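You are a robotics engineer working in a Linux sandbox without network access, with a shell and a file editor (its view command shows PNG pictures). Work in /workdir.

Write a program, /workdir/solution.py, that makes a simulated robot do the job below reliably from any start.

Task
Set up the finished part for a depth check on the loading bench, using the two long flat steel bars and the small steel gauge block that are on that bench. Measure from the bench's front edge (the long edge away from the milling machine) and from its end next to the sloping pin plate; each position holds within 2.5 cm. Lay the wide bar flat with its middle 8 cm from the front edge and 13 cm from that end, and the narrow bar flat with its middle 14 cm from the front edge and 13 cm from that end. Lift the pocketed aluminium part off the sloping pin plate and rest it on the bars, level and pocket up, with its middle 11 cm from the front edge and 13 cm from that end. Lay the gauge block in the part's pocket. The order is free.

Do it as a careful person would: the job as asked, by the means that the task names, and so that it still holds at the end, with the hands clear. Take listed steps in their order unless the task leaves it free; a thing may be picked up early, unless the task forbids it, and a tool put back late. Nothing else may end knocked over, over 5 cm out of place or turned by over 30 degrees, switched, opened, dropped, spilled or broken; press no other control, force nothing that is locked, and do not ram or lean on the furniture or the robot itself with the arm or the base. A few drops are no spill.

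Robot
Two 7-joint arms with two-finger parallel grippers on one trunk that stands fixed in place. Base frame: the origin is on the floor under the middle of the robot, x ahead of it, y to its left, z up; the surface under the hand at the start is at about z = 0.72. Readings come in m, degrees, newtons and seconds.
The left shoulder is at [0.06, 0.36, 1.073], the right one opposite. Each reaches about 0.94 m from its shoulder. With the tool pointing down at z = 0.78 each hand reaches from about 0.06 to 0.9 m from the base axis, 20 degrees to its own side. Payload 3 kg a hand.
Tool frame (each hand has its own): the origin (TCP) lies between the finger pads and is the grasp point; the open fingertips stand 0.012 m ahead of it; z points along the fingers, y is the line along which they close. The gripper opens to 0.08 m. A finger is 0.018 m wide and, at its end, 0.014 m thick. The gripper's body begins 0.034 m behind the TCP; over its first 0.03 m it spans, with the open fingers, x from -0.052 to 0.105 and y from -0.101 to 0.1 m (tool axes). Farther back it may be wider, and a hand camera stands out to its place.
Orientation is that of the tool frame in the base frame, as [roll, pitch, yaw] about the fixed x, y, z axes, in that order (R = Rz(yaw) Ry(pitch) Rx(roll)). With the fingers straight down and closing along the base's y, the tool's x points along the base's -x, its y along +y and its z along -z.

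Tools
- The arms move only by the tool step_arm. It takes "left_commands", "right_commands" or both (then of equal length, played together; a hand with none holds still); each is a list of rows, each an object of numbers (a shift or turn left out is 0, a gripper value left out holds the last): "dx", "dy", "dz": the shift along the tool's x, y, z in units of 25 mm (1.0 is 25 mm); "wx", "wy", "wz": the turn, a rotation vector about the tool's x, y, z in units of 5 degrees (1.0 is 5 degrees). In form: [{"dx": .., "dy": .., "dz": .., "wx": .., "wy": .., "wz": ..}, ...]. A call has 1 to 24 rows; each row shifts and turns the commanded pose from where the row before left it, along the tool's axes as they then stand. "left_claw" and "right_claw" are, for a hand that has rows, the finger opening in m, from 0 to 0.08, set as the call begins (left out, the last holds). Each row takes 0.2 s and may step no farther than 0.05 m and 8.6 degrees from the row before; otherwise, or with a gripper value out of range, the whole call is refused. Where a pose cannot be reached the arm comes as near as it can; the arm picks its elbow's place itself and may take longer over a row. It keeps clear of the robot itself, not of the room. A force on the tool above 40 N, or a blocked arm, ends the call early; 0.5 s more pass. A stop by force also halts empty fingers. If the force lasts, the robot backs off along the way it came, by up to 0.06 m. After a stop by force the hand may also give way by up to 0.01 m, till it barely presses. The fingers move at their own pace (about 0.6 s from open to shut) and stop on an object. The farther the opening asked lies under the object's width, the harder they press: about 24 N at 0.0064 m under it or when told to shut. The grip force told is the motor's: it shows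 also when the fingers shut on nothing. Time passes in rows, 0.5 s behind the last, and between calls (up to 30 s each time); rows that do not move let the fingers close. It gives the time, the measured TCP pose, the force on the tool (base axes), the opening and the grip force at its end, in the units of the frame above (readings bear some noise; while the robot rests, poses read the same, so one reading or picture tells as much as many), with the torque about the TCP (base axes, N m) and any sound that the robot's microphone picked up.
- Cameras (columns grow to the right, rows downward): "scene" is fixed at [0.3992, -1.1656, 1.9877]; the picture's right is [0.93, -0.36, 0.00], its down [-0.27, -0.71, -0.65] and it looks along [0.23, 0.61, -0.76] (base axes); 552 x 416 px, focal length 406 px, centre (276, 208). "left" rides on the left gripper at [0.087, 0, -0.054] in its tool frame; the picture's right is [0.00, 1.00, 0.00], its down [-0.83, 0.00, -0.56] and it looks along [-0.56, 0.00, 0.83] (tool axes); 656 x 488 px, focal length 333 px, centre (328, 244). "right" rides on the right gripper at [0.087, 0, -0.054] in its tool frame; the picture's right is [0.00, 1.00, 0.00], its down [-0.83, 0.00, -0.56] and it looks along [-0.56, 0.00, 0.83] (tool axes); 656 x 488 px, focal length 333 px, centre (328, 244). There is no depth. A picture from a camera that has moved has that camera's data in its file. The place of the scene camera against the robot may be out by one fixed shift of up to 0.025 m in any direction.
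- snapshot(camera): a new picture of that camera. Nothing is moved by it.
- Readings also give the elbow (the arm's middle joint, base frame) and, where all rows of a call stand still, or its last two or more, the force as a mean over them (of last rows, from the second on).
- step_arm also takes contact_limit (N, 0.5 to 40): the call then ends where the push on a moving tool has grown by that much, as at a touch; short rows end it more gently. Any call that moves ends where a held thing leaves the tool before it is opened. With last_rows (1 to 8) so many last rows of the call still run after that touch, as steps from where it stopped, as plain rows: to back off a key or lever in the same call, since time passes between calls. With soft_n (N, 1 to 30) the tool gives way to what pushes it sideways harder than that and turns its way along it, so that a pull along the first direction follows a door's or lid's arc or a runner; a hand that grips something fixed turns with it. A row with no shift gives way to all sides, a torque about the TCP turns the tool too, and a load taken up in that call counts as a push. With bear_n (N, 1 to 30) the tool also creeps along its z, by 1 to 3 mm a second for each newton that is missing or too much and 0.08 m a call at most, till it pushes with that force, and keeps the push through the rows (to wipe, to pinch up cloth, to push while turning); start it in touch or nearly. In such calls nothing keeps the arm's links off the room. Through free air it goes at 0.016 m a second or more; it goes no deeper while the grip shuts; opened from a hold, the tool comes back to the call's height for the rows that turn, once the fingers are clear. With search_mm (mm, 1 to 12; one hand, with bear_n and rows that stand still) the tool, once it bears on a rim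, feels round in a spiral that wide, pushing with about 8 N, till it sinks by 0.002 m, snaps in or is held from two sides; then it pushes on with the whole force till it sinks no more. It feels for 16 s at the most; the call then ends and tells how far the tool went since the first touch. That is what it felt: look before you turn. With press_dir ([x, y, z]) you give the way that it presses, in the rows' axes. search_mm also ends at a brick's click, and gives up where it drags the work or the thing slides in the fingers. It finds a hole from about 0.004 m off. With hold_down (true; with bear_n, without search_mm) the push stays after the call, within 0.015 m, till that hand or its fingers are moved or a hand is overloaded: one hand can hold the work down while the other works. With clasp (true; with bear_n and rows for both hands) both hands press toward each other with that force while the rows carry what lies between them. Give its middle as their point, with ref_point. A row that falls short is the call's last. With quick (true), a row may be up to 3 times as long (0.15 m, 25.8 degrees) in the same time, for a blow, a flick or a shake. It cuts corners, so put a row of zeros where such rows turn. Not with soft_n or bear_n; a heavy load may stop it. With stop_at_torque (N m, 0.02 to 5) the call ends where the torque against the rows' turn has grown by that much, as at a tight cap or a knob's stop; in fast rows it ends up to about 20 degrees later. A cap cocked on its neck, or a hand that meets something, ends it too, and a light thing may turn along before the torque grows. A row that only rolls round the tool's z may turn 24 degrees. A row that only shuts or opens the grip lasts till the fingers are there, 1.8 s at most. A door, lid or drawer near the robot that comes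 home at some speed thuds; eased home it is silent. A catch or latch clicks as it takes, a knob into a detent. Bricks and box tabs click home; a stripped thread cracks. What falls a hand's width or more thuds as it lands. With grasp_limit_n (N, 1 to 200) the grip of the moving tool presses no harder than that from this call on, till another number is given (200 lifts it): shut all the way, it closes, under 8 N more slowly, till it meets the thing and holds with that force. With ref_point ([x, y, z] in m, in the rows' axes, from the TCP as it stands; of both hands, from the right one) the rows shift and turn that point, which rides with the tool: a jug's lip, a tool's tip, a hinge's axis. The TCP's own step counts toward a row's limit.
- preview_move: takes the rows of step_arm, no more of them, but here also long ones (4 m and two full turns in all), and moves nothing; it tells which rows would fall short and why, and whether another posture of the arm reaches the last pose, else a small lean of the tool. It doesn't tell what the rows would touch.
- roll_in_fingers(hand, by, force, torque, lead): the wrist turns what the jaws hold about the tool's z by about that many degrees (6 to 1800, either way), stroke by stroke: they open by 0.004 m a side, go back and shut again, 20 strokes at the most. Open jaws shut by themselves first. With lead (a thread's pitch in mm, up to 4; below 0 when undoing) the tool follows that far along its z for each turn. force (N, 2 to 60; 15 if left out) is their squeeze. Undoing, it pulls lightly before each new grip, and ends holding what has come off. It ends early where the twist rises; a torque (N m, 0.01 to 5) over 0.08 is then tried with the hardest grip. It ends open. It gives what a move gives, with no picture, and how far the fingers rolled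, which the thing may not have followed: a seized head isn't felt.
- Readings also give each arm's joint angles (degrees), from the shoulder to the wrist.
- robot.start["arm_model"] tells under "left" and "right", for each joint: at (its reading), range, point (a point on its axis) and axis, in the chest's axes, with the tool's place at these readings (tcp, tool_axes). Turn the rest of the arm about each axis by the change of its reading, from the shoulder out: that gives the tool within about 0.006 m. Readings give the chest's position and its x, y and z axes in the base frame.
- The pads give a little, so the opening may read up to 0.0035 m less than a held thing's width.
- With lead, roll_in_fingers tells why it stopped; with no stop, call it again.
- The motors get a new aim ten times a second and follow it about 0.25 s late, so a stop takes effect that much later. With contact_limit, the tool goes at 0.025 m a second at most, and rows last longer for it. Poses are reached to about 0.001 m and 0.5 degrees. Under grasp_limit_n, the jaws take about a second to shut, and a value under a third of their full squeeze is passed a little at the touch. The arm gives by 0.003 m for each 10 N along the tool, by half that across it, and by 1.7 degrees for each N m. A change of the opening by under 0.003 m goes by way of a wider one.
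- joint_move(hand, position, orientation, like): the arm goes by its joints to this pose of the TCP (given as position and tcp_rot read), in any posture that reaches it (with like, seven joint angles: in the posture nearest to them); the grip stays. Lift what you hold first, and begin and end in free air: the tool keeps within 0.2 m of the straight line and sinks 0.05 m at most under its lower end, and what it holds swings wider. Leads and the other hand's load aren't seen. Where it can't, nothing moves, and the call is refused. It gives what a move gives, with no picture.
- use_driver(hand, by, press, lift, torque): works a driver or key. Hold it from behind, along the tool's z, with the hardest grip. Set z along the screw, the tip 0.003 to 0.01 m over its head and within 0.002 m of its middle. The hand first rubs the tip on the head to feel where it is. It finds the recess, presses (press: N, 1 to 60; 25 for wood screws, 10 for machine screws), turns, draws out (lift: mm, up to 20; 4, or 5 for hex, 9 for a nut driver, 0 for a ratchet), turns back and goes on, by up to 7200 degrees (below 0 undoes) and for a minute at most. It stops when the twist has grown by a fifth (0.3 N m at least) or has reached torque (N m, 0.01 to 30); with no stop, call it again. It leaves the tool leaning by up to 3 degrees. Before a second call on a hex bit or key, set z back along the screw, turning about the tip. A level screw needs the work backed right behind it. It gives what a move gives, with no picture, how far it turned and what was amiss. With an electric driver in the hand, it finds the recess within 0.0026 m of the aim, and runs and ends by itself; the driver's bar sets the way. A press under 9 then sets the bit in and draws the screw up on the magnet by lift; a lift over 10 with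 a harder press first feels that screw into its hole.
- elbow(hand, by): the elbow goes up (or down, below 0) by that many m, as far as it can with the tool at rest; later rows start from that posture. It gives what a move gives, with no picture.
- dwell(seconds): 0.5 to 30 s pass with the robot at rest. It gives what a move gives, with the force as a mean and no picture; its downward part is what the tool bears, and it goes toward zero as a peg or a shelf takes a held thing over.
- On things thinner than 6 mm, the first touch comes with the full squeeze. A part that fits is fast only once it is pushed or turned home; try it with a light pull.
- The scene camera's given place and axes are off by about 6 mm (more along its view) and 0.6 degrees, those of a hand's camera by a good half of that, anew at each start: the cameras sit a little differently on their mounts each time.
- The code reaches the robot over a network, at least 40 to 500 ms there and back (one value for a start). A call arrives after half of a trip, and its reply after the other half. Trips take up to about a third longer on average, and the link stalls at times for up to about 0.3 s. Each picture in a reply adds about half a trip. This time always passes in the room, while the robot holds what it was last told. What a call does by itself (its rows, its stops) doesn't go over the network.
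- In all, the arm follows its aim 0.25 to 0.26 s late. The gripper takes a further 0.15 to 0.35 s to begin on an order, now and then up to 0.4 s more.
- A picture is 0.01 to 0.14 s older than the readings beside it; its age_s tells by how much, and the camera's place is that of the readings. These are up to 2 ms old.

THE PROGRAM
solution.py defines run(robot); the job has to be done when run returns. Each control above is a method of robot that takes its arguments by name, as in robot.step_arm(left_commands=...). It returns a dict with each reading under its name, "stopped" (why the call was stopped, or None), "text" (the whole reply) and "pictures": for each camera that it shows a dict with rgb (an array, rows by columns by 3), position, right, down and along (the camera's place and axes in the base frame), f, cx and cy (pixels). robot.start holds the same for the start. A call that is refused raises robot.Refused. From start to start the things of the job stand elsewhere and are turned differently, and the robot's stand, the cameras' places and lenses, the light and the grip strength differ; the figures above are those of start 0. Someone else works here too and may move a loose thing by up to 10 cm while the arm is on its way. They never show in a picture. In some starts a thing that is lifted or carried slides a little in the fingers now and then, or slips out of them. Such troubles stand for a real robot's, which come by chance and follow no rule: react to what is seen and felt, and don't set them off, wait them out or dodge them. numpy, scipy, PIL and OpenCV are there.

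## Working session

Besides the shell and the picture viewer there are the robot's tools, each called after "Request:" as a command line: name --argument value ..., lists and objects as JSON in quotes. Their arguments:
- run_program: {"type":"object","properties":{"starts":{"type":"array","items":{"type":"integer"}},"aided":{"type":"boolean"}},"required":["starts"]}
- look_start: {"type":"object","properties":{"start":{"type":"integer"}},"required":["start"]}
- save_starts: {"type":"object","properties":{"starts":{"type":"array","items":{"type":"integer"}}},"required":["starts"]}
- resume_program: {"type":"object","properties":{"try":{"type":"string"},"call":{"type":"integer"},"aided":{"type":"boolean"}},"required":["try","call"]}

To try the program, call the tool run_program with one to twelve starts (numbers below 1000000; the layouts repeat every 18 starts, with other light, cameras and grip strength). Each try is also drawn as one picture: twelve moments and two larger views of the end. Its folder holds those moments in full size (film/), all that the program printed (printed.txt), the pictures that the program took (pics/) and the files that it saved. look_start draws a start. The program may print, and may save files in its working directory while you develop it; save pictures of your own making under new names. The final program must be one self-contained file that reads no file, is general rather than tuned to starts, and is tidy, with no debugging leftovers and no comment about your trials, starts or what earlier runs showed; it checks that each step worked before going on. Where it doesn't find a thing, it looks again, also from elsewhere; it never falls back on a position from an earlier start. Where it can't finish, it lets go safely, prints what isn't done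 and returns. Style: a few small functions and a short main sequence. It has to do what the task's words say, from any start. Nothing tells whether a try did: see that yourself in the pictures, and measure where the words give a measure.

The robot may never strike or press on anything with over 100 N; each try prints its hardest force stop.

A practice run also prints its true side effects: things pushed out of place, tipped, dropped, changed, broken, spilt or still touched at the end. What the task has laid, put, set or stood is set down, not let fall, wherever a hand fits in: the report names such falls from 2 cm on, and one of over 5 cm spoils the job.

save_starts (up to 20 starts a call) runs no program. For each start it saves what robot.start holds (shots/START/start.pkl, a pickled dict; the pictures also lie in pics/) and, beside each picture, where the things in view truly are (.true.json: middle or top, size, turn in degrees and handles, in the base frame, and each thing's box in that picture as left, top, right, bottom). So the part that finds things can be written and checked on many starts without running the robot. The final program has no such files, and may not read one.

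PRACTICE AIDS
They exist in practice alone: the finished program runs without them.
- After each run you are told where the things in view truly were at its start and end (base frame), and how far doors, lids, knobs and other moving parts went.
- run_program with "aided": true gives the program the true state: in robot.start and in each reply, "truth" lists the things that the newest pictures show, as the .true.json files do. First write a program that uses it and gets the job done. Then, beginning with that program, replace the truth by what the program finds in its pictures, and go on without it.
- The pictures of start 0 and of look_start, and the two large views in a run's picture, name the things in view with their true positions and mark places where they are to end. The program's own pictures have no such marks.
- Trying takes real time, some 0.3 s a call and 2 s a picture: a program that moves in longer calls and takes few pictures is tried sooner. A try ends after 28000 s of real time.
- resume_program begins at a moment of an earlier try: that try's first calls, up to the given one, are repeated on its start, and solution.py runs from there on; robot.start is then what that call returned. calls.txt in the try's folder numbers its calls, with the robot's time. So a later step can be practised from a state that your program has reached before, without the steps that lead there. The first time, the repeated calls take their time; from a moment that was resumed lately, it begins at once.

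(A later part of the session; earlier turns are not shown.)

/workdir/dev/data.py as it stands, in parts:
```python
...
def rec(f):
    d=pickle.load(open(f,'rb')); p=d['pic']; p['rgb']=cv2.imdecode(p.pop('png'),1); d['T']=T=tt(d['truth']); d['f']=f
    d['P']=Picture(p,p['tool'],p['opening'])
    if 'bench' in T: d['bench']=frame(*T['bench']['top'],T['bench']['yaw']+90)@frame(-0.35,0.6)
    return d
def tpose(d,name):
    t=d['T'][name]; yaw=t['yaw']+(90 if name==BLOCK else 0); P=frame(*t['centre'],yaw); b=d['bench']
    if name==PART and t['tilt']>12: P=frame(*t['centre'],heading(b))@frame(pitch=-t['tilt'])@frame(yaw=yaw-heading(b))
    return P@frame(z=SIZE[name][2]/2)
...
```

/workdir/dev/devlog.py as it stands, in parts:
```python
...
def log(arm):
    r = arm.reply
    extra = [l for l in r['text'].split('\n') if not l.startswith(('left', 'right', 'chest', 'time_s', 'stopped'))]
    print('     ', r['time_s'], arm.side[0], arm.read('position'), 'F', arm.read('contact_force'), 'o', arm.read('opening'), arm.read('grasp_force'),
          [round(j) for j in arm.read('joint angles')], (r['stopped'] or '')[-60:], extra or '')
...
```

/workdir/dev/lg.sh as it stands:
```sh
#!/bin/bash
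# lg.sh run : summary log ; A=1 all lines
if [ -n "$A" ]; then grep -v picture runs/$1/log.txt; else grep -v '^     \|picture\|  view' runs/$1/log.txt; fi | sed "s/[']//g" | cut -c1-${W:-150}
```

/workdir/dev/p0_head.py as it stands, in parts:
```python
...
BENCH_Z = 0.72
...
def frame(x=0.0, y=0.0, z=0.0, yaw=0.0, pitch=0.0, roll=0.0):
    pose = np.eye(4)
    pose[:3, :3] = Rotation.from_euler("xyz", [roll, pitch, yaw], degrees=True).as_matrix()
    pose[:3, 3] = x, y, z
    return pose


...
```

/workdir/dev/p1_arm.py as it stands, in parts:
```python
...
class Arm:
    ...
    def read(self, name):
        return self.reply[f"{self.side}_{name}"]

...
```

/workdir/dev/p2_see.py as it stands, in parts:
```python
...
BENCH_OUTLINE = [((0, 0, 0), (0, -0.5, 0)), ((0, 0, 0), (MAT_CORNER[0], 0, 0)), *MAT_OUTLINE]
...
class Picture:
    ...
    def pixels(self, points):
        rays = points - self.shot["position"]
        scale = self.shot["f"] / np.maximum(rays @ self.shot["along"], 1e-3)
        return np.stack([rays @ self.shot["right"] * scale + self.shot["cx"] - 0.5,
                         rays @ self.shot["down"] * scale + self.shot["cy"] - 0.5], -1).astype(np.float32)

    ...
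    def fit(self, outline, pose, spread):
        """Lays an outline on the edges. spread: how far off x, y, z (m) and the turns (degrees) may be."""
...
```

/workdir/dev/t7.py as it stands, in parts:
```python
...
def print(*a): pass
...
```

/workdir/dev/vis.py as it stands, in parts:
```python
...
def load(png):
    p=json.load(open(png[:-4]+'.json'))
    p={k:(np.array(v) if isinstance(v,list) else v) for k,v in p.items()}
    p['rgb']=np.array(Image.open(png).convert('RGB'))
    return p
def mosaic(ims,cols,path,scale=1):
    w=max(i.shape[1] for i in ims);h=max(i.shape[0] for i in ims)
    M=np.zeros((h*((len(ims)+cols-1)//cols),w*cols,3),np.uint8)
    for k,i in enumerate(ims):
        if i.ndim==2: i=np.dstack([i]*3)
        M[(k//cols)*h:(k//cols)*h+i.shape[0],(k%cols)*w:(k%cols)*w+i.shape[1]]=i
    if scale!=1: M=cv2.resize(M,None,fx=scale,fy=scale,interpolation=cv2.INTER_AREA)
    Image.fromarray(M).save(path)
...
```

```bash
cd /workdir; grep -n -i "block\(ed\)" runs/015_start61/*.txt | cut -c1-600 | head; A=1 W=230 dev/lg.sh 015_start61 | head -40
```

```text
runs/015_start61/log.txt:12:Trouble: the right arm stopped: stopped in row 20 (left hand): the arm was blocked (arm near the other arm); the commanded pose is now the measured one
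      4.6 l [0.3406, 0.6604, 1.28] F [0.6, 0.6, 0.7] o 0.0801 0.0 [-12, -28, -25, 113, -12, 93, -6]  
      5.4 r [0.5653, -0.3685, 1.2387] F [0.9, -0.9, -0.7] o 0.0801 0.1 [1, -10, -2, 105, 0, 85, -1]  
   bench 0.91
  view right 15 0 [ 0.18 -0.2   0.  ]
      9.3 r [0.603, -0.0753, 1.055] F [0.4, -0.7, -1.1] o 0.0801 0.1 [15, 18, 12, 95, 1, 77, 27]  
  bench 0.51 e-4 -2 y-0.1
  view right 39 0 [-0.097  0.2    0.226]
      10.9 r [0.6032, -0.0765, 1.1305] F [-0.1, -0.6, -0.6] o 0.0801 0.0 [15, 17, 13, 86, 2, 87, 27]  
      16.1 r [0.2087, 0.3289, 1.2255] F [-0.6, 0.1, -0.4] o 0.0801 0.2 [61, 36, 38, 50, -34, 99, 88] r the other arm); the commanded pose is now the measured one [stops so far: 1]
Trouble: the right arm stopped: stopped in row 20 (left hand): the arm was blocked (arm near the other arm); the commanded pose is now the measured one
  view right 39 0 [-0.097  0.2    0.226]
      17.4 r [0.2062, 0.3288, 1.2238] F [-0.1, 0.7, 0.2] o 0.0801 0.2 [58, 37, 45, 52, -39, 99, 90]  [stops so far: 1]
  survey part [((0.39), e-4 0 -2 y-0 t13/14), ((0.39), e-3 0 -3 y-0 t14/14), ((0.39), e-3 0 -3 y-0 t14/14)]
  view right 15 0 [-0.144  0.195  0.224]
      22.4 r [0.3232, 0.3255, 1.1291] F [-0.8, 0.2, -0.3] o 0.0801 0.0 [48, 52, 46, 41, -24, 100, 78]  [stops so far: 1]
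      24.1 r [0.3237, 0.3232, 1.1162] F [0.2, -0.7, -0.3] o 0.0801 0.1 [44, 49, 47, 49, -23, 95, 78]  [stops so far: 1]
  inspect part [((0.37), e-4 1 -2 y-0 t14/14), ((0.36), e-4 1 -2 y-0 t14/14), ((0.36), e-4 1 -2 y-0 t14/14)]
  view right 15 0 [ 0.22 -0.38  0.  ]
      27.2 r [0.3239, 0.3224, 1.1308] F [0.8, -0.8, 0.4] o 0.0801 0.1 [46, 50, 47, 44, -23, 98, 78]  [stops so far: 1]
      33.0 r [0.6091, -0.2505, 1.1839] F [0.3, 0.2, -0.5] o 0.0801 0.1 [-31, 10, 45, 91, -4, 93, 15]  [stops so far: 1]
  survey wide bar [((0.52), e-5 0 -5 y0 t0/0), ((0.52), e-5 0 -4 y0 t0/0), ((0.49), e-5 -1 0 y0 t0/0)]
  view right 15 0 [ 0.014 -0.306  0.01 ]
      37.1 r [0.4803, -0.1796, 0.9009] F [-0.3, 0.0, -0.2] o 0.0801 0.1 [-24, 8, 46, 138, -2, 47, 24]  [stops so far: 1]
  inspect wide bar [((0.36), e-4 0 -1 y0 t0/0), ((0.35), e-4 -0 0 y0 t0/0), ((0.25), e-9 5 14 y-0 t0/0)]
  view right 15 0 [ 0.22 -0.38  0.  ]
      41.4 r [0.6113, -0.2507, 1.1822] F [-0.1, -0.2, 0.8] o 0.0801 0.0 [-31, 10, 46, 91, -5, 93, 16]  [stops so far: 1]
  survey narrow bar [((0.19), e-6 1 1 y-0 t0/0), ((0.19), e-4 -4 -7 y-0 t0/0), ((0.12), e-4 -12 -4 y-1 t0/0)]
  view right 15 0 [ 0.211 -0.542  0.01 ]
      46.1 r [0.6749, -0.4125, 0.9006] F [-0.9, -1.5, -1.5] o 0.0801 0.0 [-34, 34, 33, 101, -20, 63, 8]  [stops so far: 1]
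  inspect narrow bar [((0.24), e-4 1 -2 y0 t0/0), ((0.24), e-4 1 -2 y0 t0/0), ((0.24), e-6 -2 5 y0 t0/0)]
  view right 23 0 [ 0.35 -0.3   0.  ]
      49.9 r [0.7337, -0.1709, 1.0295] F [0.8, -1.1, -1.1] o 0.0801 0.1 [-12, 37, 37, 78, -20, 75, 27]  [stops so far: 1]
  survey narrow bar [((0.16), e-5 4 1 y-0 t0/0), ((0.14), e-5 18 2 y-0 t0/0), ((0.13), e-5 -2 -4 y-0 t0/0)]
  view right 15 0 [ 0.211 -0.538  0.01 ]
      54.3 r [0.6795, -0.4118, 0.902] F [0.3, 0.0, 0.3] o 0.0801 0.0 [-34, 34, 33, 100, -21, 63, 8]  [stops so far: 1]
  inspect narrow bar [((0.23), e-4 1 -2 y0 t0/0), ((0.22), e-6 -2 6 y0 t0/0), ((0.21), e-5 2 3 y0 t0/0)]
  view right 15 0 [ 0.3  -0.65  0.  ]
      57.5 r [0.7213, -0.5218, 1.0568] F [0.5, 1.5, 0.4] o 0.0801 0.1 [-34, 36, 30, 72, -18, 88, -4]  [stops so far: 1]
  survey narrow bar [((0.26), e-5 -0 0 y0 t0/0), ((0.16), e-5 22 -3 y0 t0/0), ((0.15), e-5 20 2 y0 t0/0)]
  view right 15 0 [ 0.212 -0.543  0.01 ]
```

```bash
cd /workdir; A=1 W=260 dev/lg.sh 015_start48 | grep -n "fell short\|preview" | head -5; A=1 W=260 dev/lg.sh 015_start48 | grep -B14 -A8 -m1 "preview" ; tail -5 runs/015_start48/log.txt | cut -c1-250
```

```text
197:   preview right 4 right hand would fall short: row 2, 3, 4 (row 2: joint 4 at its end (1 is at the shoulder); short by 0.211 m and 12.0 degrees; another posture of the arm reaches the last
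198:   preview right 4 right hand would fall short: row 2, 3, 4 (row 2: joint 4 at its end (1 is at the shoulder); short by 0.204 m and 8.0 degrees; another posture of the arm reaches the last 
199:   preview right 4 right hand would fall short: row 2, 3, 4 (row 2: joint 4 at its end (1 is at the shoulder); short by 0.213 m and 18.0 degrees; another posture of the arm reaches the last
200:   preview right 4 right hand would fall short: row 2, 3, 4 (row 2: joint 4 at its end (1 is at the shoulder); short by 0.209 m and 19.0 degrees; another posture of the arm reaches the last
201:   preview right 4 right hand would fall short: row 2, 3, 4 (row 2: joint 4 at its end (1 is at the shoulder); short by 0.197 m and 5.0 degrees; another posture of the arm reaches the last 
      330.6 r [0.3919, 0.3735, 0.9679] F [0.4, -1.1, 0.7] o 0.0399 0.2 [-88, -65, 128, 50, 34, 73, -33] ose now lies on the rows line, as far along as the tool got 
  short -0.0008
      331.7 r [0.392, 0.3735, 0.9687] F [-0.3, -0.6, -0.3] o 0.0399 0.2 [-88, -65, 128, 50, 34, 73, -33]  
      334.1 r [0.3963, 0.3722, 0.97] F [7.3, 2.0, 1.7] o 0.0238 30.8 [-89, -65, 128, 50, 34, 73, -34]  
      336.0 r [0.3737, 0.3757, 1.0092] F [0.6, -0.4, -0.3] o 0.0 23.8 [-88, -63, 127, 47, 34, 78, -32] ng left the tool; the commanded pose is now the measured one 
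Trouble: the right arm stopped: stopped in row 3 (right hand): the held thing left the tool; the commanded pose is now the measured one
      338.1 r [0.374, 0.3757, 1.0094] F [-0.6, -0.3, -1.1] o 0.0 23.7 [-88, -63, 127, 47, 34, 78, -32]  
      340.5 r [0.3739, 0.3757, 1.0094] F [-0.5, -0.3, -0.3] o 0.0078 0.1 [-88, -63, 127, 47, 34, 78, -32]  
      342.6 r [0.3738, 0.3739, 1.0683] F [0.0, 0.8, 0.1] o 0.0078 0.1 [-98, -66, 129, 25, 34, 91, -28]  
  view right 39 0 [-0.155  0.197  0.222]
      344.3 r [0.3739, 0.3771, 1.1289] F [-0.8, 0.3, 0.7] o 0.08 0.1 [-106, -68, 137, 8, 28, 94, -23]  
      349.0 r [0.2932, 0.3751, 1.132] F [0.1, 0.2, -0.1] o 0.08 0.1 [-100, -66, 132, 8, 34, 102, 71]  
      350.0 r [0.2941, 0.3749, 1.1038] F [-0.3, 0.3, 0.6] o 0.08 0.1 [-101, -69, 131, 7, 34, 103, 71]  
  inspect part [((0.37), e-3 -1 -2 y0 t14/14), ((0.34), e-3 -1 -3 y1 t14/14), ((0.3), e-7 -1 1 y-2 t12/14)]
   preview right 4 right hand would fall short: row 2, 3, 4 (row 2: joint 4 at its end (1 is at the shoulder); short by 0.211 m and 12.0 degrees; another posture of the arm reaches the last
   preview right 4 right hand would fall short: row 2, 3, 4 (row 2: joint 4 at its end (1 is at the shoulder); short by 0.204 m and 8.0 degrees; another posture of the arm reaches the last 
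   preview right 4 right hand would fall short: row 2, 3, 4 (row 2: joint 4 at its end (1 is at the shoulder); short by 0.213 m and 18.0 degrees; another posture of the arm reaches the last
   preview right 4 right hand would fall short: row 2, 3, 4 (row 2: joint 4 at its end (1 is at the shoulder); short by 0.209 m and 19.0 degrees; another posture of the arm reaches the last
   preview right 4 right hand would fall short: row 2, 3, 4 (row 2: joint 4 at its end (1 is at the shoulder); short by 0.197 m and 5.0 degrees; another posture of the arm reaches the last 
   preview right 4 right hand would fall short: row 2, 3, 4 (row 2: joint 4 at its end (1 is at the shoulder); short by 0.207 m and 17.0 degrees; another posture of the arm reaches the last
   preview right 4 right hand would fall short: row 2, 3, 4 (row 2: joint 4 at its end (1 is at the shoulder); short by 0.213 m and 31.0 degrees; another posture of the arm reaches the last
   preview right 4 right hand would fall short: row 2, 3, 4 (row 2: joint 4 at its end (1 is at the shoulder); short by 0.205 m and 31.0 degrees; another posture of the arm reaches the last
   preview right 4 right hand would fall short: row 2, 3, 4 (row 2: joint 4 at its end (1 is at the shoulder); short by 0.192 m and 1.0 degrees; another posture of the arm reaches the last 
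      548.5 r [0.3981, 0.1564, 1.2664] F [0.0, -0.7, -0.4] o 0.08 0.0 [-115, -56, 75, 6, 88, 138, 61]  
      549.8 r [0.3993, 0.1546, 1.2672] F [0.1, 0.9, -0.1] o 0.08 0.0 [-115, -55, 75, 6, 88, 138, 61]  
      550.9 r [0.4002, 0.1519, 1.2693] F [-0.1, -0.1, 0.5] o 0.08 0.1 [-115, -55, 75, 6, 88, 138, 61]  
Trouble: the right arm fell short
Not done: the part is not in its place.
```

```bash
cd /workdir; for r in runs/015_start* runs/014_start*; do python3 - "$r" <<'E'
import sys,re
r=sys.argv[1]
J={'r':[], 'l':[]}
for l in open(r+'/log.txt'):
    m=re.match(r'\s+([\d.]+) ([rl]) \[.*?\] F .*? \[(-?\d+(?:, -?\d+){6})\]',l)
    if m: J[m[2]].append(list(map(int,m[3].split(','))))
import numpy as np
print(r[5:], *[f"{k}: j1 {np.min(v,0)[0]}..{np.max(v,0)[0]} j3 {np.min(v,0)[2]}..{np.max(v,0)[2]} j4min {np.min(v,0)[3]}" for k,v in J.items() if v])
E
done; python3 - <<'E'
import pickle,glob
f=sorted(glob.glob('/workdir/shots/*/start.pkl'))[0]
s=pickle.load(open(f,'rb'))
for side in ('right','left'):
    m=s['arm_model'][side]
    print(side, {k:v for k,v in m.items() if k in('at','range')})
E
```

```text
015_start48 r: j1 -132..18 j3 -23..145 j4min 5 l: j1 -17..-2 j3 -23..-1 j4min 113
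015_start54 r: j1 -146..17 j3 -22..141 j4min 27 l: j1 -16..-2 j3 -23..0 j4min 113
015_start55 r: j1 -25..65 j3 -28..37 j4min 41 l: j1 -4..-4 j3 -30..-30 j4min 113
015_start56 r: j1 -14..55 j3 -46..17 j4min 43 l: j1 -21..29 j3 -27..10 j4min 46
015_start57 r: j1 -36..33 j3 -39..16 j4min 61 l: j1 0..46 j3 -38..-2 j4min 45
015_start58 r: j1 -25..63 j3 -32..29 j4min 45 l: j1 -15..-15 j3 -23..-23 j4min 113
015_start59 r: j1 -143..20 j3 -25..151 j4min 39 l: j1 -17..-3 j3 -23..0 j4min 113
015_start60 r: j1 -37..74 j3 -29..60 j4min 41 l: j1 -11..11 j3 -29..-1 j4min 106
015_start61 r: j1 -151..61 j3 -2..145 j4min 38 l: j1 -12..-12 j3 -25..-25 j4min 113
015_start62 r: j1 -5..62 j3 -38..32 j4min 47 l: j1 -17..-17 j3 -22..-22 j4min 113
015_start63 r: j1 -70..59 j3 -7..88 j4min 41 l: j1 -13..-13 j3 -24..-24 j4min 113
015_start64 r: j1 -131..51 j3 6..134 j4min 40 l: j1 -17..-17 j3 -22..-22 j4min 113
014_start17 r: j1 -153..17 j3 -22..160 j4min 43 l: j1 -18..-3 j3 -22..1 j4min 113
014_start21 r: j1 -59..18 j3 -29..33 j4min 61 l: j1 -13..39 j3 -36..8 j4min 45
014_start25 r: j1 -31..64 j3 -29..45 j4min 44 l: j1 -12..-12 j3 -26..-26 j4min 113
014_start33 r: j1 -153..42 j3 -29..138 j4min 42 l: j1 -19..40 j3 -38..-8 j4min 93
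014_start38 r: j1 -16..32 j3 -25..16 j4min 42 l: j1 -14..34 j3 -30..-3 j4min 48
014_start40 r: j1 -25..63 j3 -31..30 j4min 45 l: j1 -16..-16 j3 -23..-23 j4min 113
014_start48 r: j1 -164..18 j3 -24..145 j4min 38 l: j1 -17..-2 j3 -23..0 j4min 113
014_start49 r: j1 -154..16 j3 -23..163 j4min 41 l: j1 -13..0 j3 -25..-2 j4min 113
014_start50 r: j1 -15..36 j3 -38..17 j4min 41 l: j1 -19..30 j3 -27..0 j4min 46
014_start51 r: j1 -13..53 j3 -43..13 j4min 47 l: j1 -18..42 j3 -39..-10 j4min 93
014_start52 r: j1 -11..37 j3 -34..18 j4min 43 l: j1 -20..34 j3 -31..-3 j4min 72
014_start53 r: j1 -148..20 j3 -25..152 j4min 41 l: j1 -17..33 j3 -28..15 j4min 47
right {'at': [8.9, -9.75, 5.43, 109.7, 0.93, 80.0, 14.09], 'range': [[-164.0, 164.0], [-99.0, 99.0], [-164.0, 164.0], [6.0, 174.0], [-164.0, 164.0], [-33.0, 179.0], [-209.0, 119.0]]}
left {'at': [8.08, -20.84, 9.09, 116.22, 3.24, 84.38, 16.25], 'range': [[-164.0, 164.0], [-99.0, 99.0], [-164.0, 164.0], [6.0, 174.0], [-164.0, 164.0], [-33.0, 179.0], [-209.0, 119.0]]}
```

```bash
cd /workdir; for r in runs/01[45]_start* runs/00[5-8]_start*; do [ -f $r/log.txt ] && python3 - "$r" <<'E'
import sys,re,numpy as np
r=sys.argv[1]
E={'right':[], 'left':[]}; side='right'; b=''
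for l in open(r+'/log.txt'):
    m=re.match(r'\s+view (\w+)',l)
    if m: side=m[1]
    if l.startswith('  bench'): b=l.strip()
    m=re.match(r"\s+inspect (wide bar|narrow bar|part) \[\(\(?([\d.]+)\)?, 'e(-?\d+) (-?\d+) (-?\d+)",l)
    if m and float(m[2])>0.25 and abs(int(m[3]))<25 and abs(int(m[4]))<25: E[side].append([int(m[k]) for k in (3,4,5)])
print(r[5:], b, *[f"{k}: {np.median(v,0)} n{len(v)}" for k,v in E.items() if v])
E
done; ls shots | tr '\n' ' '
```

```text
014_start17 bench 0.51 e1 -5 y-0.0 right: [ 1. -3. -1.] n16
014_start21 bench 0.44 e-3 -0 y0.3 right: [ 1.  3. -1.] n12 left: [ 3.  2. -2.] n3
014_start25 bench 0.33 e4 2 y-0.2 right: [0. 0. 6.] n15
014_start33 bench 0.44 e0 -1 y-0.1 right: [0. 0. 2.] n17 left: [ 4.  1. -2.] n4
014_start38 bench 0.34 e-0 4 y0.2 right: [-2.5  3.   6. ] n10 left: [-3.  -4.5  0. ] n2
014_start40 bench 0.43 e1 -1 y0.2 right: [-1.  0.  3.] n11
014_start48 bench 0.52 e-4 -3 y-0.4 right: [-4. -1. -2.] n10
014_start49 bench 0.25 e6 -1 y0.6 right: [ 4.  3. -6.] n17
014_start50 bench 0.43 e1 0 y-0.7 right: [0. 0. 2.] n10 left: [ 0.   3.  -2.5] n2
014_start51 bench 0.51 e2 5 y-0.4 right: [1. 4. 1.] n12 left: [ 4.  3. -3.] n2
014_start52 bench 0.4 e-1 -7 y-0.5 right: [-2. -1. -5.] n9 left: [ 3.   4.5 -5. ] n2
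014_start53 bench 0.46 e-4 3 y0.0 right: [-4.  3.  1.] n20
015_start48 bench 0.54 e-3 -4 y-0.3 right: [-4. -1. -2.] n20
015_start54 bench 0.5 e-2 -5 y0.3 right: [-3. -3.  0.] n24
015_start55 bench 0.43 e3 -3 y0.1 right: [ 1. -2.  2.] n28
015_start56 bench 0.47 e5 0 y-0.2 right: [ 2.  -1.   2.5] n28 left: [ 0.  0. -9.] n2
015_start57 bench 0.4 e0 -2 y0.2 right: [ 1. -1. -2.] n10 left: [-7.   0.   3.5] n4
015_start58 bench 0.34 e-4 6 y-0.1 right: [-6.  3.  7.] n17
015_start59 bench 0.47 e5 4 y-0.1 right: [2. 2. 2.] n11
015_start60 bench 0.3 e-4 -11 y-0.2 right: [  1.  -4. -13.] n30
015_start61 bench 0.51 e-4 -2 y-0.1 right: [-4.  1. -1.] n20
015_start62 bench 0.53 e-2 0 y-0.4 right: [-1.  0. -1.] n11
015_start63 bench 0.49 e-1 4 y0.1 right: [-1.  5. -2.] n20
015_start64 bench 0.44 e1 -2 y0.0 right: [-2.  0. -1.] n13
005_start17 
006_start1 
006_start11 
006_start14 
006_start17 
006_start3 
006_start5 
007_start20 
007_start21 
007_start22 
007_start24 
007_start25 
007_start26 
007_start27 
007_start28 
007_start30 
007_start31 
007_start33 
007_start34 
008_start0 bench 0.3 e2 -1 y-0.0
008_start3 bench 0.43 e2 -0 y0.2
0 1 10 11 12 13 14 15 16 17 2 3 4 5 6 7 8 9 
```

```bash
cd /workdir/dev; cat t6.py; cat data.py; cat exp.sh
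```

```text
exec(open('/workdir/dev/data.py').read())
exec(open('/workdir/dev/devlog.py').read().replace("def print","def _p"))
exec(open('/workdir/dev/p3_job.py').read())
import sys
class C(Cell):
    def __init__(s,d): s.bench=d['bench']; s.last={}; s.sure=set(); s.unsettled=set(); s.failures=[]; s.P=d['P']
    def view(s,*a): return s.P
for f in sys.argv[1:]:
    d=rec(f'/workdir/runs/{f}.pkl'); c=C(d); name=d['tag'].split(' ',1)[1]; TRUTH.clear(); TRUTH.update(d['T']); c.unsettled={name}
    print(f,d['tag'],end=' ')
    if name not in d['T']: print('not in view'); continue
    g=tpose(d,name)
    if d['tag'].startswith('survey'):
        found=sorted(sightings(c,d['P'],name,c.bench@frame(0.22,-0.38),(0.3,0.41),20),key=lambda s:-s[0]); print([(round(float(r), 2), miss(name, p)) for r, p in found[:3]])
    else:
        r,p,_=inspect(c,name,g,0); print('    ->',miss(name,p))
import sys,glob,pickle,time; sys.path.insert(0,'/workdir/dev')
from vis import mosaic
for f in ('p0_head','p1_arm','p2_see'): exec(open(f'/workdir/dev/{f}.py').read())
def tt(things):
    T = {}
    for t in things or []:
        n = t['name']
        if n == 'steel parallel': n = 'wide bar' if t['size'][1] > 0.02 else 'narrow bar'
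        T[{'loading bench top': 'bench', 'milled part': 'part'}.get(n, n)] = t
    return T
def rec(f):
    d=pickle.load(open(f,'rb')); p=d['pic']; p['rgb']=cv2.imdecode(p.pop('png'),1); d['T']=T=tt(d['truth']); d['f']=f
    d['P']=Picture(p,p['tool'],p['opening'])
    if 'bench' in T: d['bench']=frame(*T['bench']['top'],T['bench']['yaw']+90)@frame(-0.35,0.6)
    return d
def tpose(d,name):
    t=d['T'][name]; yaw=t['yaw']+(90 if name==BLOCK else 0); P=frame(*t['centre'],yaw); b=d['bench']
    if name==PART and t['tilt']>12: P=frame(*t['centre'],heading(b))@frame(pitch=-t['tilt'])@frame(yaw=yaw-heading(b))
    return P@frame(z=SIZE[name][2]/2)
def recs(tags,pat='00[5-7]*'):
    for f in sorted(glob.glob(f'/workdir/runs/{pat}/k*.pkl')):
        if pickle.load(open(f,'rb'))['tag'].startswith(tags): yield rec(f)
def draw(P,pose,outline,img=None,col=(255,0,0)):
    img=P.shot['rgb'].copy() if img is None else img
    for u in P.pixels(apply(pose,dotted(outline,12).reshape(-1,3))):
        if abs(u).max()<5000: cv2.circle(img,(int(round(u[0])),int(round(u[1]))),1,col,-1)
    return img
def err(tp,x):
    e=inv(tp)@x
    return np.array([*e[:3,3]*1000,wrap(heading(e),180),np.degrees(np.arccos(min(1,e[2,2])))])
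#!/bin/bash
cd /workdir/dev; cat p0_head.py devlog.py p2_see.py p1_arm.py p3_job.py $1 > ../solution.py
```

```bash
cd /workdir/dev; cat > t7.py <<'E'
exec(open('/workdir/dev/data.py').read())
import re
out=[]
for r in sorted(glob.glob('/workdir/runs/01[45]_start*')):
    Z=[]; side='right'; k=None
    for l in open(r+'/log.txt'):
        m=re.match(r'\s+view (\w+)',l)
        if m: side=m[1]
        m=re.match(r'\s+picture (\d+)',l)
        if m: last=int(m[1])
        if l.startswith('  bench'): k=last
        m=re.match(r"\s+inspect (wide bar|narrow bar|part) \[\(\(?([\d.]+)\)?, 'e(-?\d+) (-?\d+) (-?\d+)",l)
        if m and side=='right' and float(m[2])>0.25 and abs(int(m[3]))<25 and abs(int(m[4]))<25: Z.append(int(m[5]))
    d=rec(r+'/k%03d.pkl'%k); P=d['P']; b=d['bench']
    s0,p0=P.fit(BENCH_OUTLINE,b,(0.006,0.006,0,0,0,0.7))
    s1,p1=P.fit(BENCH_OUTLINE,p0,(0.006,0.006,0.008,0,0,0.7))
    al=np.array(P.shot['along']); e=(BENCH_Z-p1[2,3])/al[2]; p2=frame(*e*al)@p1
    G=frame(0.11,-0.13)
    f=lambda p:np.round((inv(b@G)@p@G)[:2,3]*1000)
    print(r[-11:],'%.2f %.2f'%(s0,s1),'z %.1f'%((p1[2,3]-BENCH_Z)*1000),'things',np.median(Z),f(p0),f(p2))
    out.append(((p1[2,3]-BENCH_Z)*1000,np.median(Z)))
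out=np.array(out); print(out.mean(0), out.std(0), (out[:,0]-out[:,1]).std())
E
OMP_NUM_THREADS=1 python3 t7.py
```

```text
014_start17 0.51 0.51 z -0.2 things -1.0 [ 1. -5.] [ 1. -5.]
014_start21 0.44 0.47 z -1.6 things -1.0 [-3. -0.] [-3.  0.]
014_start25 0.33 0.51 z 7.4 things 6.0 [4. 2.] [ 5. -2.]
014_start33 0.44 0.50 z 2.3 things 2.0 [ 0. -1.] [ 0. -2.]
014_start38 0.34 0.50 z 6.7 things 6.0 [-0.  4.] [ 0. -0.]
014_start40 0.43 0.52 z 3.6 things 3.0 [ 1. -1.] [ 1. -2.]
014_start48 0.52 0.52 z -0.4 things -2.0 [-4. -3.] [-4. -3.]
014_start49 0.26 0.52 z -8.3 things -6.0 [ 6. -1.] [1. 3.]
014_start50 0.43 0.51 z 3.1 things 2.0 [1. 0.] [ 2. -1.]
014_start51 0.51 0.54 z 2.7 things 1.0 [2. 5.] [3. 3.]
014_start52 0.39 0.48 z -3.9 things -5.0 [-1. -7.] [-3. -5.]
014_start53 0.47 0.50 z 2.0 things 1.0 [-4.  3.] [-4.  2.]
015_start48 0.54 0.54 z -0.2 things -2.0 [-3. -4.] [-4. -3.]
015_start54 0.50 0.52 z 1.8 things 0.0 [-2. -5.] [-2. -6.]
015_start55 0.43 0.50 z 2.7 things 2.0 [ 3. -3.] [ 3. -4.]
015_start56 0.46 0.54 z 3.7 things 2.5 [5. 0.] [ 5. -2.]
015_start57 0.41 0.46 z -2.5 things -2.0 [ 0. -2.] [-0. -1.]
015_start58 0.33 0.51 z 7.3 things 7.0 [-4.  6.] [-4.  2.]
015_start59 0.46 0.51 z 2.6 things 2.0 [5. 4.] [5. 2.]
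015_start60 0.31 0.51 z -12.6 things -13.0 [ -4. -11.] [-4. -5.]
015_start61 0.51 0.51 z 0.2 things -1.0 [-4. -2.] [-4. -2.]
015_start62 0.53 0.53 z 0.1 things -1.0 [-2.  0.] [-2. -0.]
015_start63 0.49 0.51 z -1.6 things -2.0 [-1.  4.] [-1.  5.]
015_start64 0.45 0.46 z -0.9 things -1.0 [ 0. -2.] [ 0. -1.]
[ 0.57805824 -0.10416667] [4.42410104 4.10786635] 0.8808426974715178
```

```bash
cd /workdir; W=170 dev/lg.sh 015_start56 | cut -c1-130 | awk 'NR>14' | head -110
```

```text
Trouble: the wide bar has moved
  inspect wide bar [((0.52), e2 -2 2 y1 t0/0), ((0.52), e2 -2 2 y1 t0/0), ((0.52), e2 -2 2 y0 t0/0)]
TRANSFER wide bar [ 0.08 -0.13  0.01]
  inspect wide bar [((0.61), e3 -1 2 y0 t0/0), ((0.6), e3 -1 2 y0 t0/0), ((0.52), e1 1 7 y0 t0/0)]
  grasp 1.5 right 0.028 [ 0.    -0.     0.002] [ 0. -0.  0.] [0.667, 23.831, 0.681, 11.959]
  near 0.44 e3 -1 2 y0 t0/0
  short -0.0014
  short 0.0015
  inspect wide bar [((0.3), e3 -1 3 y-0 t0/0), ((0.28), e1 1 7 y-0 t0/0), ((0.27), e4 -6 -0 y-0 t0/0)]
TRANSFER narrow bar [ 0.14 -0.13  0.01]
  inspect narrow bar [((0.47), e2 -1 1 y0 t0/0), ((0.47), e2 -1 1 y0 t0/0), ((0.44), e1 0 7 y0 t0/0)]
  grasp 15.3 right 0.014 [-0.04   0.     0.002] [0. 0. 0.] [0.662, 49.383, 0.712, 16.786]
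  near 0.49 e2 -1 1 y0 t0/0
  short -0.0009
  short 0.0016
  inspect wide bar [((0.29), e3 -1 2 y-1 t0/0), ((0.27), e0 0 8 y-0 t0/0), ((0.26), e4 -6 -0 y-1 t0/0)]
  inspect narrow bar [((0.27), e2 12 3 y0 t0/0), ((0.26), e-4 8 13 y0 t0/0), ((0.26), e-4 8 13 y0 t0/0)]
TRANSFER narrow bar [ 0.14 -0.13  0.01]
  inspect narrow bar [((0.22), e3 3 1 y-0 t0/0), ((0.22), e-2 10 9 y-0 t0/0), ((0.21), e1 -1 4 y-0 t0/0)]
  survey narrow bar [((0.26), e4 1 3 y-0 t0/0), ((0.14), e321 -299 -10 y0 t0/0), ((0.14), e321 -301 -10 y-1 t0/0)]
  inspect narrow bar [((0.25), e-0 15 6 y-0 t0/0), ((0.22), e-1 0 7 y0 t0/0), ((0.21), e1 -1 3 y0 t0/0)]
  survey narrow bar [((0.19), e323 -303 -9 y-0 t0/0), ((0.18), e314 -301 -1 y-1 t0/0), ((0.18), e323 -304 -9 y-1 t0/0)]
  survey narrow bar [((0.16), e152 -493 3 y-2 t0/0), ((0.15), e154 -480 0 y-2 t0/0), ((0.14), e154 -479 0 y-2 t0/0)]
  inspect narrow bar [((0.14), e180 -442 -4 y88 t0/0), ((0.13), e132 -477 31 y-2 t0/0), ((0.11), e128 -513 35 y-2 t0/0)]
  survey narrow bar [((0.36), e6 9 -5 y0 t0/0), ((0.31), e4 7 -1 y-0 t0/0), ((0.25), e3 0 3 y-0 t0/0)]
  inspect narrow bar [((0.27), e-2 9 10 y-0 t0/0), ((0.26), e4 4 -2 y-0 t0/0), ((0.23), e1 -0 5 y-0 t0/0)]
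  inspect narrow bar [((0.3), e-1 -5 2 y0 t0/0), ((0.3), e-1 -5 2 y0 t0/0), ((0.23), e-2 -5 12 y0 t0/0)]
  grasp 9.1 left 0.014 [ 0.    -0.     0.002] [-0. -0.  0.] [0.686, -20.602, 0.686, -21.134]
  near 0.47 e-1 -5 2 y0 t0/0
  short -0.0013
  short 0.0017
  inspect wide bar [((0.32), e3 -1 3 y-0 t0/0), ((0.31), e3 -1 3 y-0 t0/0), ((0.28), e1 -3 7 y-0 t0/0)]
  inspect narrow bar [((0.24), e-1 -0 8 y-0 t0/0), ((0.24), e-1 -0 8 y-0 t0/0), ((0.23), e2 -2 3 y-0 t0/0)]
  survey narrow bar [((0.26), e5 1 2 y-1 t0/0), ((0.13), e316 -299 -0 y-1 t0/0), ((0.12), e316 -306 -2 y-1 t0/0)]
  inspect narrow bar [((0.25), e-1 7 8 y-0 t0/0), ((0.24), e-0 -0 8 y-0 t0/0), ((0.23), e2 -2 4 y-0 t0/0)]
  survey narrow bar [((0.21), e326 -308 -10 y-0 t0/0), ((0.21), e315 -304 -1 y-1 t0/0), ((0.2), e314 -302 0 y-1 t0/0)]
  survey narrow bar [((0.16), e153 -495 3 y-2 t0/0), ((0.14), e153 -503 3 y-1 t0/0), ((0.13), e319 -315 -1 y-1 t0/0)]
  inspect narrow bar [((0.13), e181 -444 -5 y88 t0/0), ((0.11), e210 -445 -5 y88 t0/0), ((0.11), e129 -515 34 y-2 t0/0)]
  survey narrow bar [((0.3), e6 7 -3 y-0 t0/0), ((0.24), e4 18 2 y-0 t0/0), ((0.24), e5 1 1 y-0 t0/0)]
  inspect narrow bar [((0.25), e3 6 2 y-0 t0/0), ((0.23), e2 -0 3 y-0 t0/0), ((0.21), e-2 -0 10 y-0 t0/0)]
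  inspect narrow bar [((0.31), e-1 -5 1 y0 t0/0), ((0.31), e-1 -5 1 y0 t0/0), ((0.26), e-1 -1 9 y-0 t0/0)]
TRANSFER part [ 0.11  -0.13   0.035]
  inspect part [((0.47), e-0 -0 -9 y-0 t14/14), ((0.47), e-0 -0 -9 y-0 t14/14), ((0.47), e-0 -1 -9 y-0 t14/14)]
  grasp 25.0 left 0.0235 [0.    0.036 0.002] [ -0. -14.   0.] [0.308, -46.923, 0.687, -21.323]
  near 0.47 e-3 -0 -1 y-0 t14/14
  short 0.0006
Trouble: the left arm stopped: stopped in row 18 (left hand): the held thing left the tool; the commanded pose is now the measured
  inspect part [((0.47), e2 -2 3 y-0 t0/0), ((0.47), e2 -2 3 y-0 t0/0), ((0.47), e1 -2 3 y-0 t0/0)]
TRANSFER part [ 0.125 -0.36   0.025]
  inspect part [((0.49), e2 -2 3 y-0 t0/0), ((0.49), e2 -2 3 y-0 t0/0), ((0.49), e2 -2 3 y-0 t0/0)]
  grasp 12.2 right 0.0235 [0.    0.036 0.002] [ 0. -0.  0.] [0.668, 11.265, 0.592, 29.171]
  near 0.46 e2 -2 3 y-0 t0/0
  short -0.0022
  short 0.0012
  inspect part [((0.55), e3 -2 2 y0 t0/0), ((0.55), e3 -1 2 y0 t0/0), ((0.51), e3 -2 3 y0 t2/0)]
  inspect wide bar [((0.3), e-0 0 8 y-0 t0/0), ((0.3), e2 -2 3 y-0 t0/0), ((0.24), e5 -6 -2 y0 t0/0)]
  inspect narrow bar [((0.27), e3 13 1 y-0 t0/0), ((0.25), e-2 15 8 y-0 t0/0), ((0.24), e-3 1 10 y-0 t0/0)]
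  survey narrow bar [((0.26), e3 1 3 y-0 t0/0), ((0.16), e321 -303 -11 y-0 t0/0), ((0.16), e321 -304 -11 y-0 t0/0)]
  inspect narrow bar [((0.25), e-3 0 10 y-0 t0/0), ((0.24), e-2 -1 8 y-0 t0/0), ((0.24), e-2 -1 8 y-0 t0/0)]
  survey narrow bar [((0.21), e316 -302 -2 y-1 t0/0), ((0.2), e315 -303 -0 y-1 t0/0), ((0.2), e327 -309 -11 y-1 t0/0)]
  survey narrow bar [((0.14), e153 -495 0 y-2 t0/0), ((0.13), e317 -298 -2 y2 t0/0), ((0.13), e156 -507 -5 y-2 t0/0)]
  inspect narrow bar [((0.13), e136 -481 26 y-2 t0/0), ((0.12), e191 -443 -3 y88 t0/0), ((0.11), e133 -507 29 y-2 t0/0)]
  survey narrow bar [((0.26), e4 5 1 y-1 t0/0), ((0.23), e3 -1 3 y-1 t0/0), ((0.2), e4 19 2 y-1 t0/0)]
  inspect narrow bar [((0.29), e2 9 1 y-0 t0/0), ((0.23), e1 -0 4 y-0 t0/0), ((0.21), e-3 -0 11 y-0 t0/0)]
  inspect gauge block [((0.44), e3 -2 1 y-2 t0/0), ((0.37), e-0 -1 10 y-1 t0/0), ((0.36), e-2 -1 16 y1 t0/0)]
TRANSFER narrow bar [ 0.14 -0.13  0.01]
  inspect narrow bar [((0.22), e1 -2 4 y-0 t0/0), ((0.22), e1 -2 4 y-0 t0/0), ((0.22), e1 -2 4 y-0 t0/0)]
  survey narrow bar [((0.28), e6 8 -8 y-0 t0/0), ((0.26), e3 0 3 y-1 t0/0), ((0.12), e314 -304 -1 y-1 t0/0)]
  inspect narrow bar [((0.24), e2 8 3 y-0 t0/0), ((0.22), e1 -2 4 y-0 t0/0), ((0.22), e1 -2 4 y-0 t0/0)]
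  survey narrow bar [((0.17), e316 -304 -2 y-2 t0/0), ((0.16), e318 -304 -3 y-1 t0/0), ((0.16), e316 -304 -2 y-1 t0/0)]
  survey narrow bar [((0.14), e318 -291 -5 y-0 t0/0), ((0.13), e325 -301 -11 y0 t0/0), ((0.13), e324 -313 -10 y1 t0/0)]
  survey narrow bar [((0.24), e3 -0 3 y-0 t0/0), ((0.23), e6 -2 -4 y-0 t0/0), ((0.23), e5 -2 -4 y-0 t0/0)]
  inspect narrow bar [((0.23), e4 3 -2 y-0 t0/0), ((0.23), e1 -0 4 y-0 t0/0), ((0.23), e1 -0 4 y-0 t0/0)]
  inspect narrow bar [((0.3), e-1 -5 1 y-0 t0/0), ((0.3), e-1 -5 1 y-0 t0/0), ((0.26), e-2 -1 8 y-0 t0/0)]
  grasp 9.1 left 0.014 [-0.     0.     0.002] [-0.  0.  0.] [0.685, -20.907, 0.686, -21.134]
  near 0.49 e-1 -5 1 y-0 t0/0
  short -0.0013
  short 0.0015
  inspect wide bar [((0.31), e2 -1 3 y-0 t0/0), ((0.31), e3 -1 2 y-0 t0/0), ((0.27), e7 -4 -7 y0 t0/0)]
  inspect narrow bar [((0.23), e2 -2 3 y0 t0/0), ((0.23), e-1 -1 7 y0 t0/0), ((0.23), e-1 -0 7 y0 t0/0)]
  survey narrow bar [((0.23), e4 1 2 y0 t0/0), ((0.16), e313 -294 0 y-1 t0/0), ((0.15), e322 -305 -10 y-0 t0/0)]
  inspect narrow bar [((0.23), e2 -2 3 y-0 t0/0), ((0.23), e2 -2 4 y-0 t0/0), ((0.23), e2 -2 3 y-0 t0/0)]
  survey narrow bar [((0.2), e317 -304 -2 y-0 t0/0), ((0.2), e316 -305 -2 y-1 t0/0), ((0.2), e328 -307 -11 y-0 t0/0)]
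  survey narrow bar [((0.16), e158 -497 -5 y-2 t0/0), ((0.15), e325 -300 -11 y1 t0/0), ((0.15), e317 -305 -3 y0 t0/0)]
  inspect narrow bar [((0.11), e135 -509 28 y-2 t0/0), ((0.1), e131 -482 34 y-2 t0/0), ((0.1), e143 -520 15 y-1 t0/0)]
  survey narrow bar [((0.24), e6 0 -6 y-0 t0/0), ((0.23), e5 -3 -2 y-0 t0/0), ((0.23), e5 -3 -1 y-0 t0/0)]
  inspect narrow bar [((0.29), e2 8 2 y-0 t0/0), ((0.22), e3 -1 -0 y0 t0/0), ((0.21), e-2 -0 10 y0 t0/0)]
TRANSFER narrow bar [ 0.14 -0.13  0.01]
  inspect narrow bar [((0.23), e5 17 -2 y0 t0/0), ((0.23), e-3 11 10 y0 t0/0), ((0.22), e2 -2 3 y0 t0/0)]
  survey narrow bar [((0.26), e3 1 2 y0 t0/0), ((0.15), e320 -305 -8 y1 t0/0), ((0.15), e315 -306 -2 y1 t0/0)]
  inspect narrow bar [((0.23), e4 3 -1 y1 t0/0), ((0.22), e-2 0 9 y-0 t0/0), ((0.22), e-2 0 9 y0 t0/0)]
  survey narrow bar [((0.16), e314 -298 -0 y1 t0/0), ((0.15), e315 -303 1 y-1 t0/0), ((0.15), e319 -305 -2 y-1 t0/0)]
  survey narrow bar [((0.16), e320 -297 -6 y0 t0/0), ((0.16), e326 -292 -11 y0 t0/0), ((0.14), e315 -301 -1 y1 t0/0)]
  survey narrow bar [((0.28), e5 6 -0 y0 t0/0), ((0.25), e4 -0 2 y0 t0/0), ((0.24), e2 -3 7 y-0 t0/0)]
  inspect narrow bar [((0.32), e3 8 0 y-0 t0/0), ((0.21), e1 -0 4 y0 t0/0), ((0.2), e-2 0 10 y0 t0/0)]
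  grasp 22.9 left 0.014 [ 0.    -0.004  0.002] [-0.  0.  0.] [0.686, -22.162, 0.686, -21.134]
  near 0.35 e3 8 0 y-0 t0/0
  short -0.0
  short 0.0015
  inspect wide bar [((0.31), e2 -1 3 y-0 t0/0), ((0.29), e0 -3 7 y-0 t0/0), ((0.29), e4 -7 -2 y-0 t0/0)]
  inspect narrow bar [((0.25), e1 -2 4 y-0 t0/0), ((0.25), e2 -2 3 y-0 t0/0), ((0.25), e2 -2 4 y-0 t0/0)]
  survey narrow bar [((0.28), e5 0 1 y-1 t0/0), ((0.27), e7 7 -7 y-1 t0/0), ((0.23), e2 -6 10 y-1 t0/0)]
  inspect narrow bar [((0.28), e-2 13 10 y-1 t0/0), ((0.25), e2 -2 3 y-0 t0/0), ((0.24), e-0 -0 7 y-0 t0/0)]
TRANSFER part [ 0.11  -0.13   0.035]
  inspect part [((0.55), e3 -1 2 y0 t1/0), ((0.55), e3 -1 2 y-0 t0/0), ((0.54), e3 -1 2 y-0 t0/0)]
  grasp 2.0 right 0.0235 [ 0.    -0.036  0.002] [1. 0. 0.] [0.593, 30.023, 0.672, 11.699]
  near 0.46 e3 -1 2 y0 t1/0
  short -0.0012
  short 0.0017
  inspect part [((0.48), e2 -1 3 y-0 t0/0), ((0.48), e2 -1 3 y-0 t0/0), ((0.48), e2 -1 2 y-0 t0/0)]
```

```bash
cd /workdir; for r in 58 62 63 54 55 59 64 57 61; do echo == $r; grep -h "^  near" runs/015_start$r/log.txt | tr '\n' ';' | sed 's/  near//g; s/ y-\?[0-9]* t[0-9/]*//g'; echo; done
```

```text
== 58
 0.31 e-7 3 7; 0.24 e-8 4 11; 0.25 e-6 3 7; 0.41 e-6 3 7; 0.2 e-8 3 4; 0.2 e-8 3 4; 0.16 e-5 2 4; 0.15 e-6 3 6; 0.44 e-5 2 2;
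== 62
 0.47 e-2 -1 0; 0.5 e-2 -1 2; 0.5 e-2 -1 0; 0.44 e-2 -0 0; 0.05 e-50 -29 3; 0.57 e-2 -0 2;
== 63
 0.53 e-2 5 0; 0.48 e-2 5 0; 0.45 e-2 6 0; 0.49 e-2 6 0; 0.44 e-2 6 1; 0.45 e-3 6 6; 0.11 e-1 5 2; 0.19 e-3 5 2; 0.52 e-1 5 1;
== 54
 0.04 e-52 32 0; 0.45 e-2 -2 0; 0.51 e-3 -3 0; 0.4 e-5 -2 1; 0.42 e-4 -3 1; 0.39 e-2 -3 -0; 0.46 e-3 -3 1; 0.56 e-4 -3 3;
== 55
 0.12 e-7 68 1; 0.45 e2 -2 1; 0.47 e2 -2 1; 0.49 e1 -3 1; 0.56 e1 -2 3; 0.45 e1 -2 2; 0.43 e1 -2 2; 0.49 e1 -2 2; 0.56 e-0 -2 5; 0.44 e2 -2 3;
== 59
 0.44 e3 1 2; 0.52 e3 2 1; 0.38 e1 2 3; 0.54 e3 1 2;
== 64
 0.43 e-4 -2 6; 0.02 e53 -32 0; 0.49 e-1 1 0; 0.46 e-2 1 0; 0.6 e-3 -0 3;
== 57
 0.6 e-0 -0 0; 0.51 e-0 1 0; 0.18 e-7 -0 4; 0.25 e-7 -0 4; 0.55 e0 0 1; 0.56 e-1 1 1;
== 61
 0.12 e-26 51 0; 0.49 e-5 1 0; 0.42 e-4 0 0; 0.5 e-4 1 0; 0.49 e-4 0 0; 0.48 e-4 1 0; 0.44 e-5 1 1; 0.53 e-4 1 1;
```

```bash
cd /workdir; grep -A1 "picture" runs/015_start56/log.txt | grep -A1 "inspect narrow" | cut -c1-120 | head -24; cat dev/t1.py
```

```text
    picture 8 inspect narrow bar cpu 10
  inspect narrow bar [((0.35), 'e3 -1 1 y-0 t0/0'), ((0.35), 'e3 -1 1 y-0 t0/0'), ((0.33), 'e2 0 7 y0 t0/0')]
--
--
    picture 17 inspect narrow bar cpu 18
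  inspect narrow bar [((0.47), 'e2 -1 1 y0 t0/0'), ((0.47), 'e2 -1 1 y0 t0/0'), ((0.44), 'e1 0 7 y0 t0/0')]
--
--
    picture 20 inspect narrow bar cpu 20
  inspect narrow bar [((0.27), 'e2 12 3 y0 t0/0'), ((0.26), 'e-4 8 13 y0 t0/0'), ((0.26), 'e-4 8 13 y0 t0/0')]
--
    picture 21 inspect narrow bar cpu 21
  inspect narrow bar [((0.22), 'e3 3 1 y-0 t0/0'), ((0.22), 'e-2 10 9 y-0 t0/0'), ((0.21), 'e1 -1 4 y-0 t0/0')]
--
--
    picture 23 inspect narrow bar cpu 24
  inspect narrow bar [((0.25), 'e-0 15 6 y-0 t0/0'), ((0.22), 'e-1 0 7 y0 t0/0'), ((0.21), 'e1 -1 3 y0 t0/0')]
--
--
    picture 26 inspect narrow bar cpu 28
  inspect narrow bar [((0.14), 'e180 -442 -4 y88 t0/0'), ((0.13), 'e132 -477 31 y-2 t0/0'), ((0.11), 'e128 -513 35 y-2 t
--
--
    picture 28 inspect narrow bar cpu 30
exec(open('/workdir/dev/data.py').read())
import sys
ims=[]
for k in sys.argv[2:]:
    d=rec(f'/workdir/runs/{sys.argv[1]}/k{int(k):03d}.pkl'); print(k,d['tag'],d['P'].shot['along'].round(2))
    ims.append(d['P'].shot['rgb'])
mosaic(ims,2,'/workdir/v/a.png',0.8)
```

```bash
cd /workdir/dev; cat > t8.py <<'E'
exec(open('/workdir/dev/data.py').read())
import sys
ims=[]
for f in sys.argv[1:]:
    d=rec(f'/workdir/runs/{f}.pkl'); name=d['tag'].split(' ',1)[1]; P=d['P']
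    u=P.pixels(tpose(d,name)[:3,3]).astype(int); im=cv2.copyMakeBorder(P.shot['rgb'],200,200,200,200,0)
    ims.append(cv2.resize(im[u[1]+200-90:u[1]+200+110,u[0]+200-160:u[0]+200+160],None,fx=2,fy=2,interpolation=cv2.INTER_CUBIC))
mosaic(ims,2,'/workdir/v/a.png',1)
E
python3 t8.py 015_start56/k020 015_start56/k023
```

```text
(no output)
```

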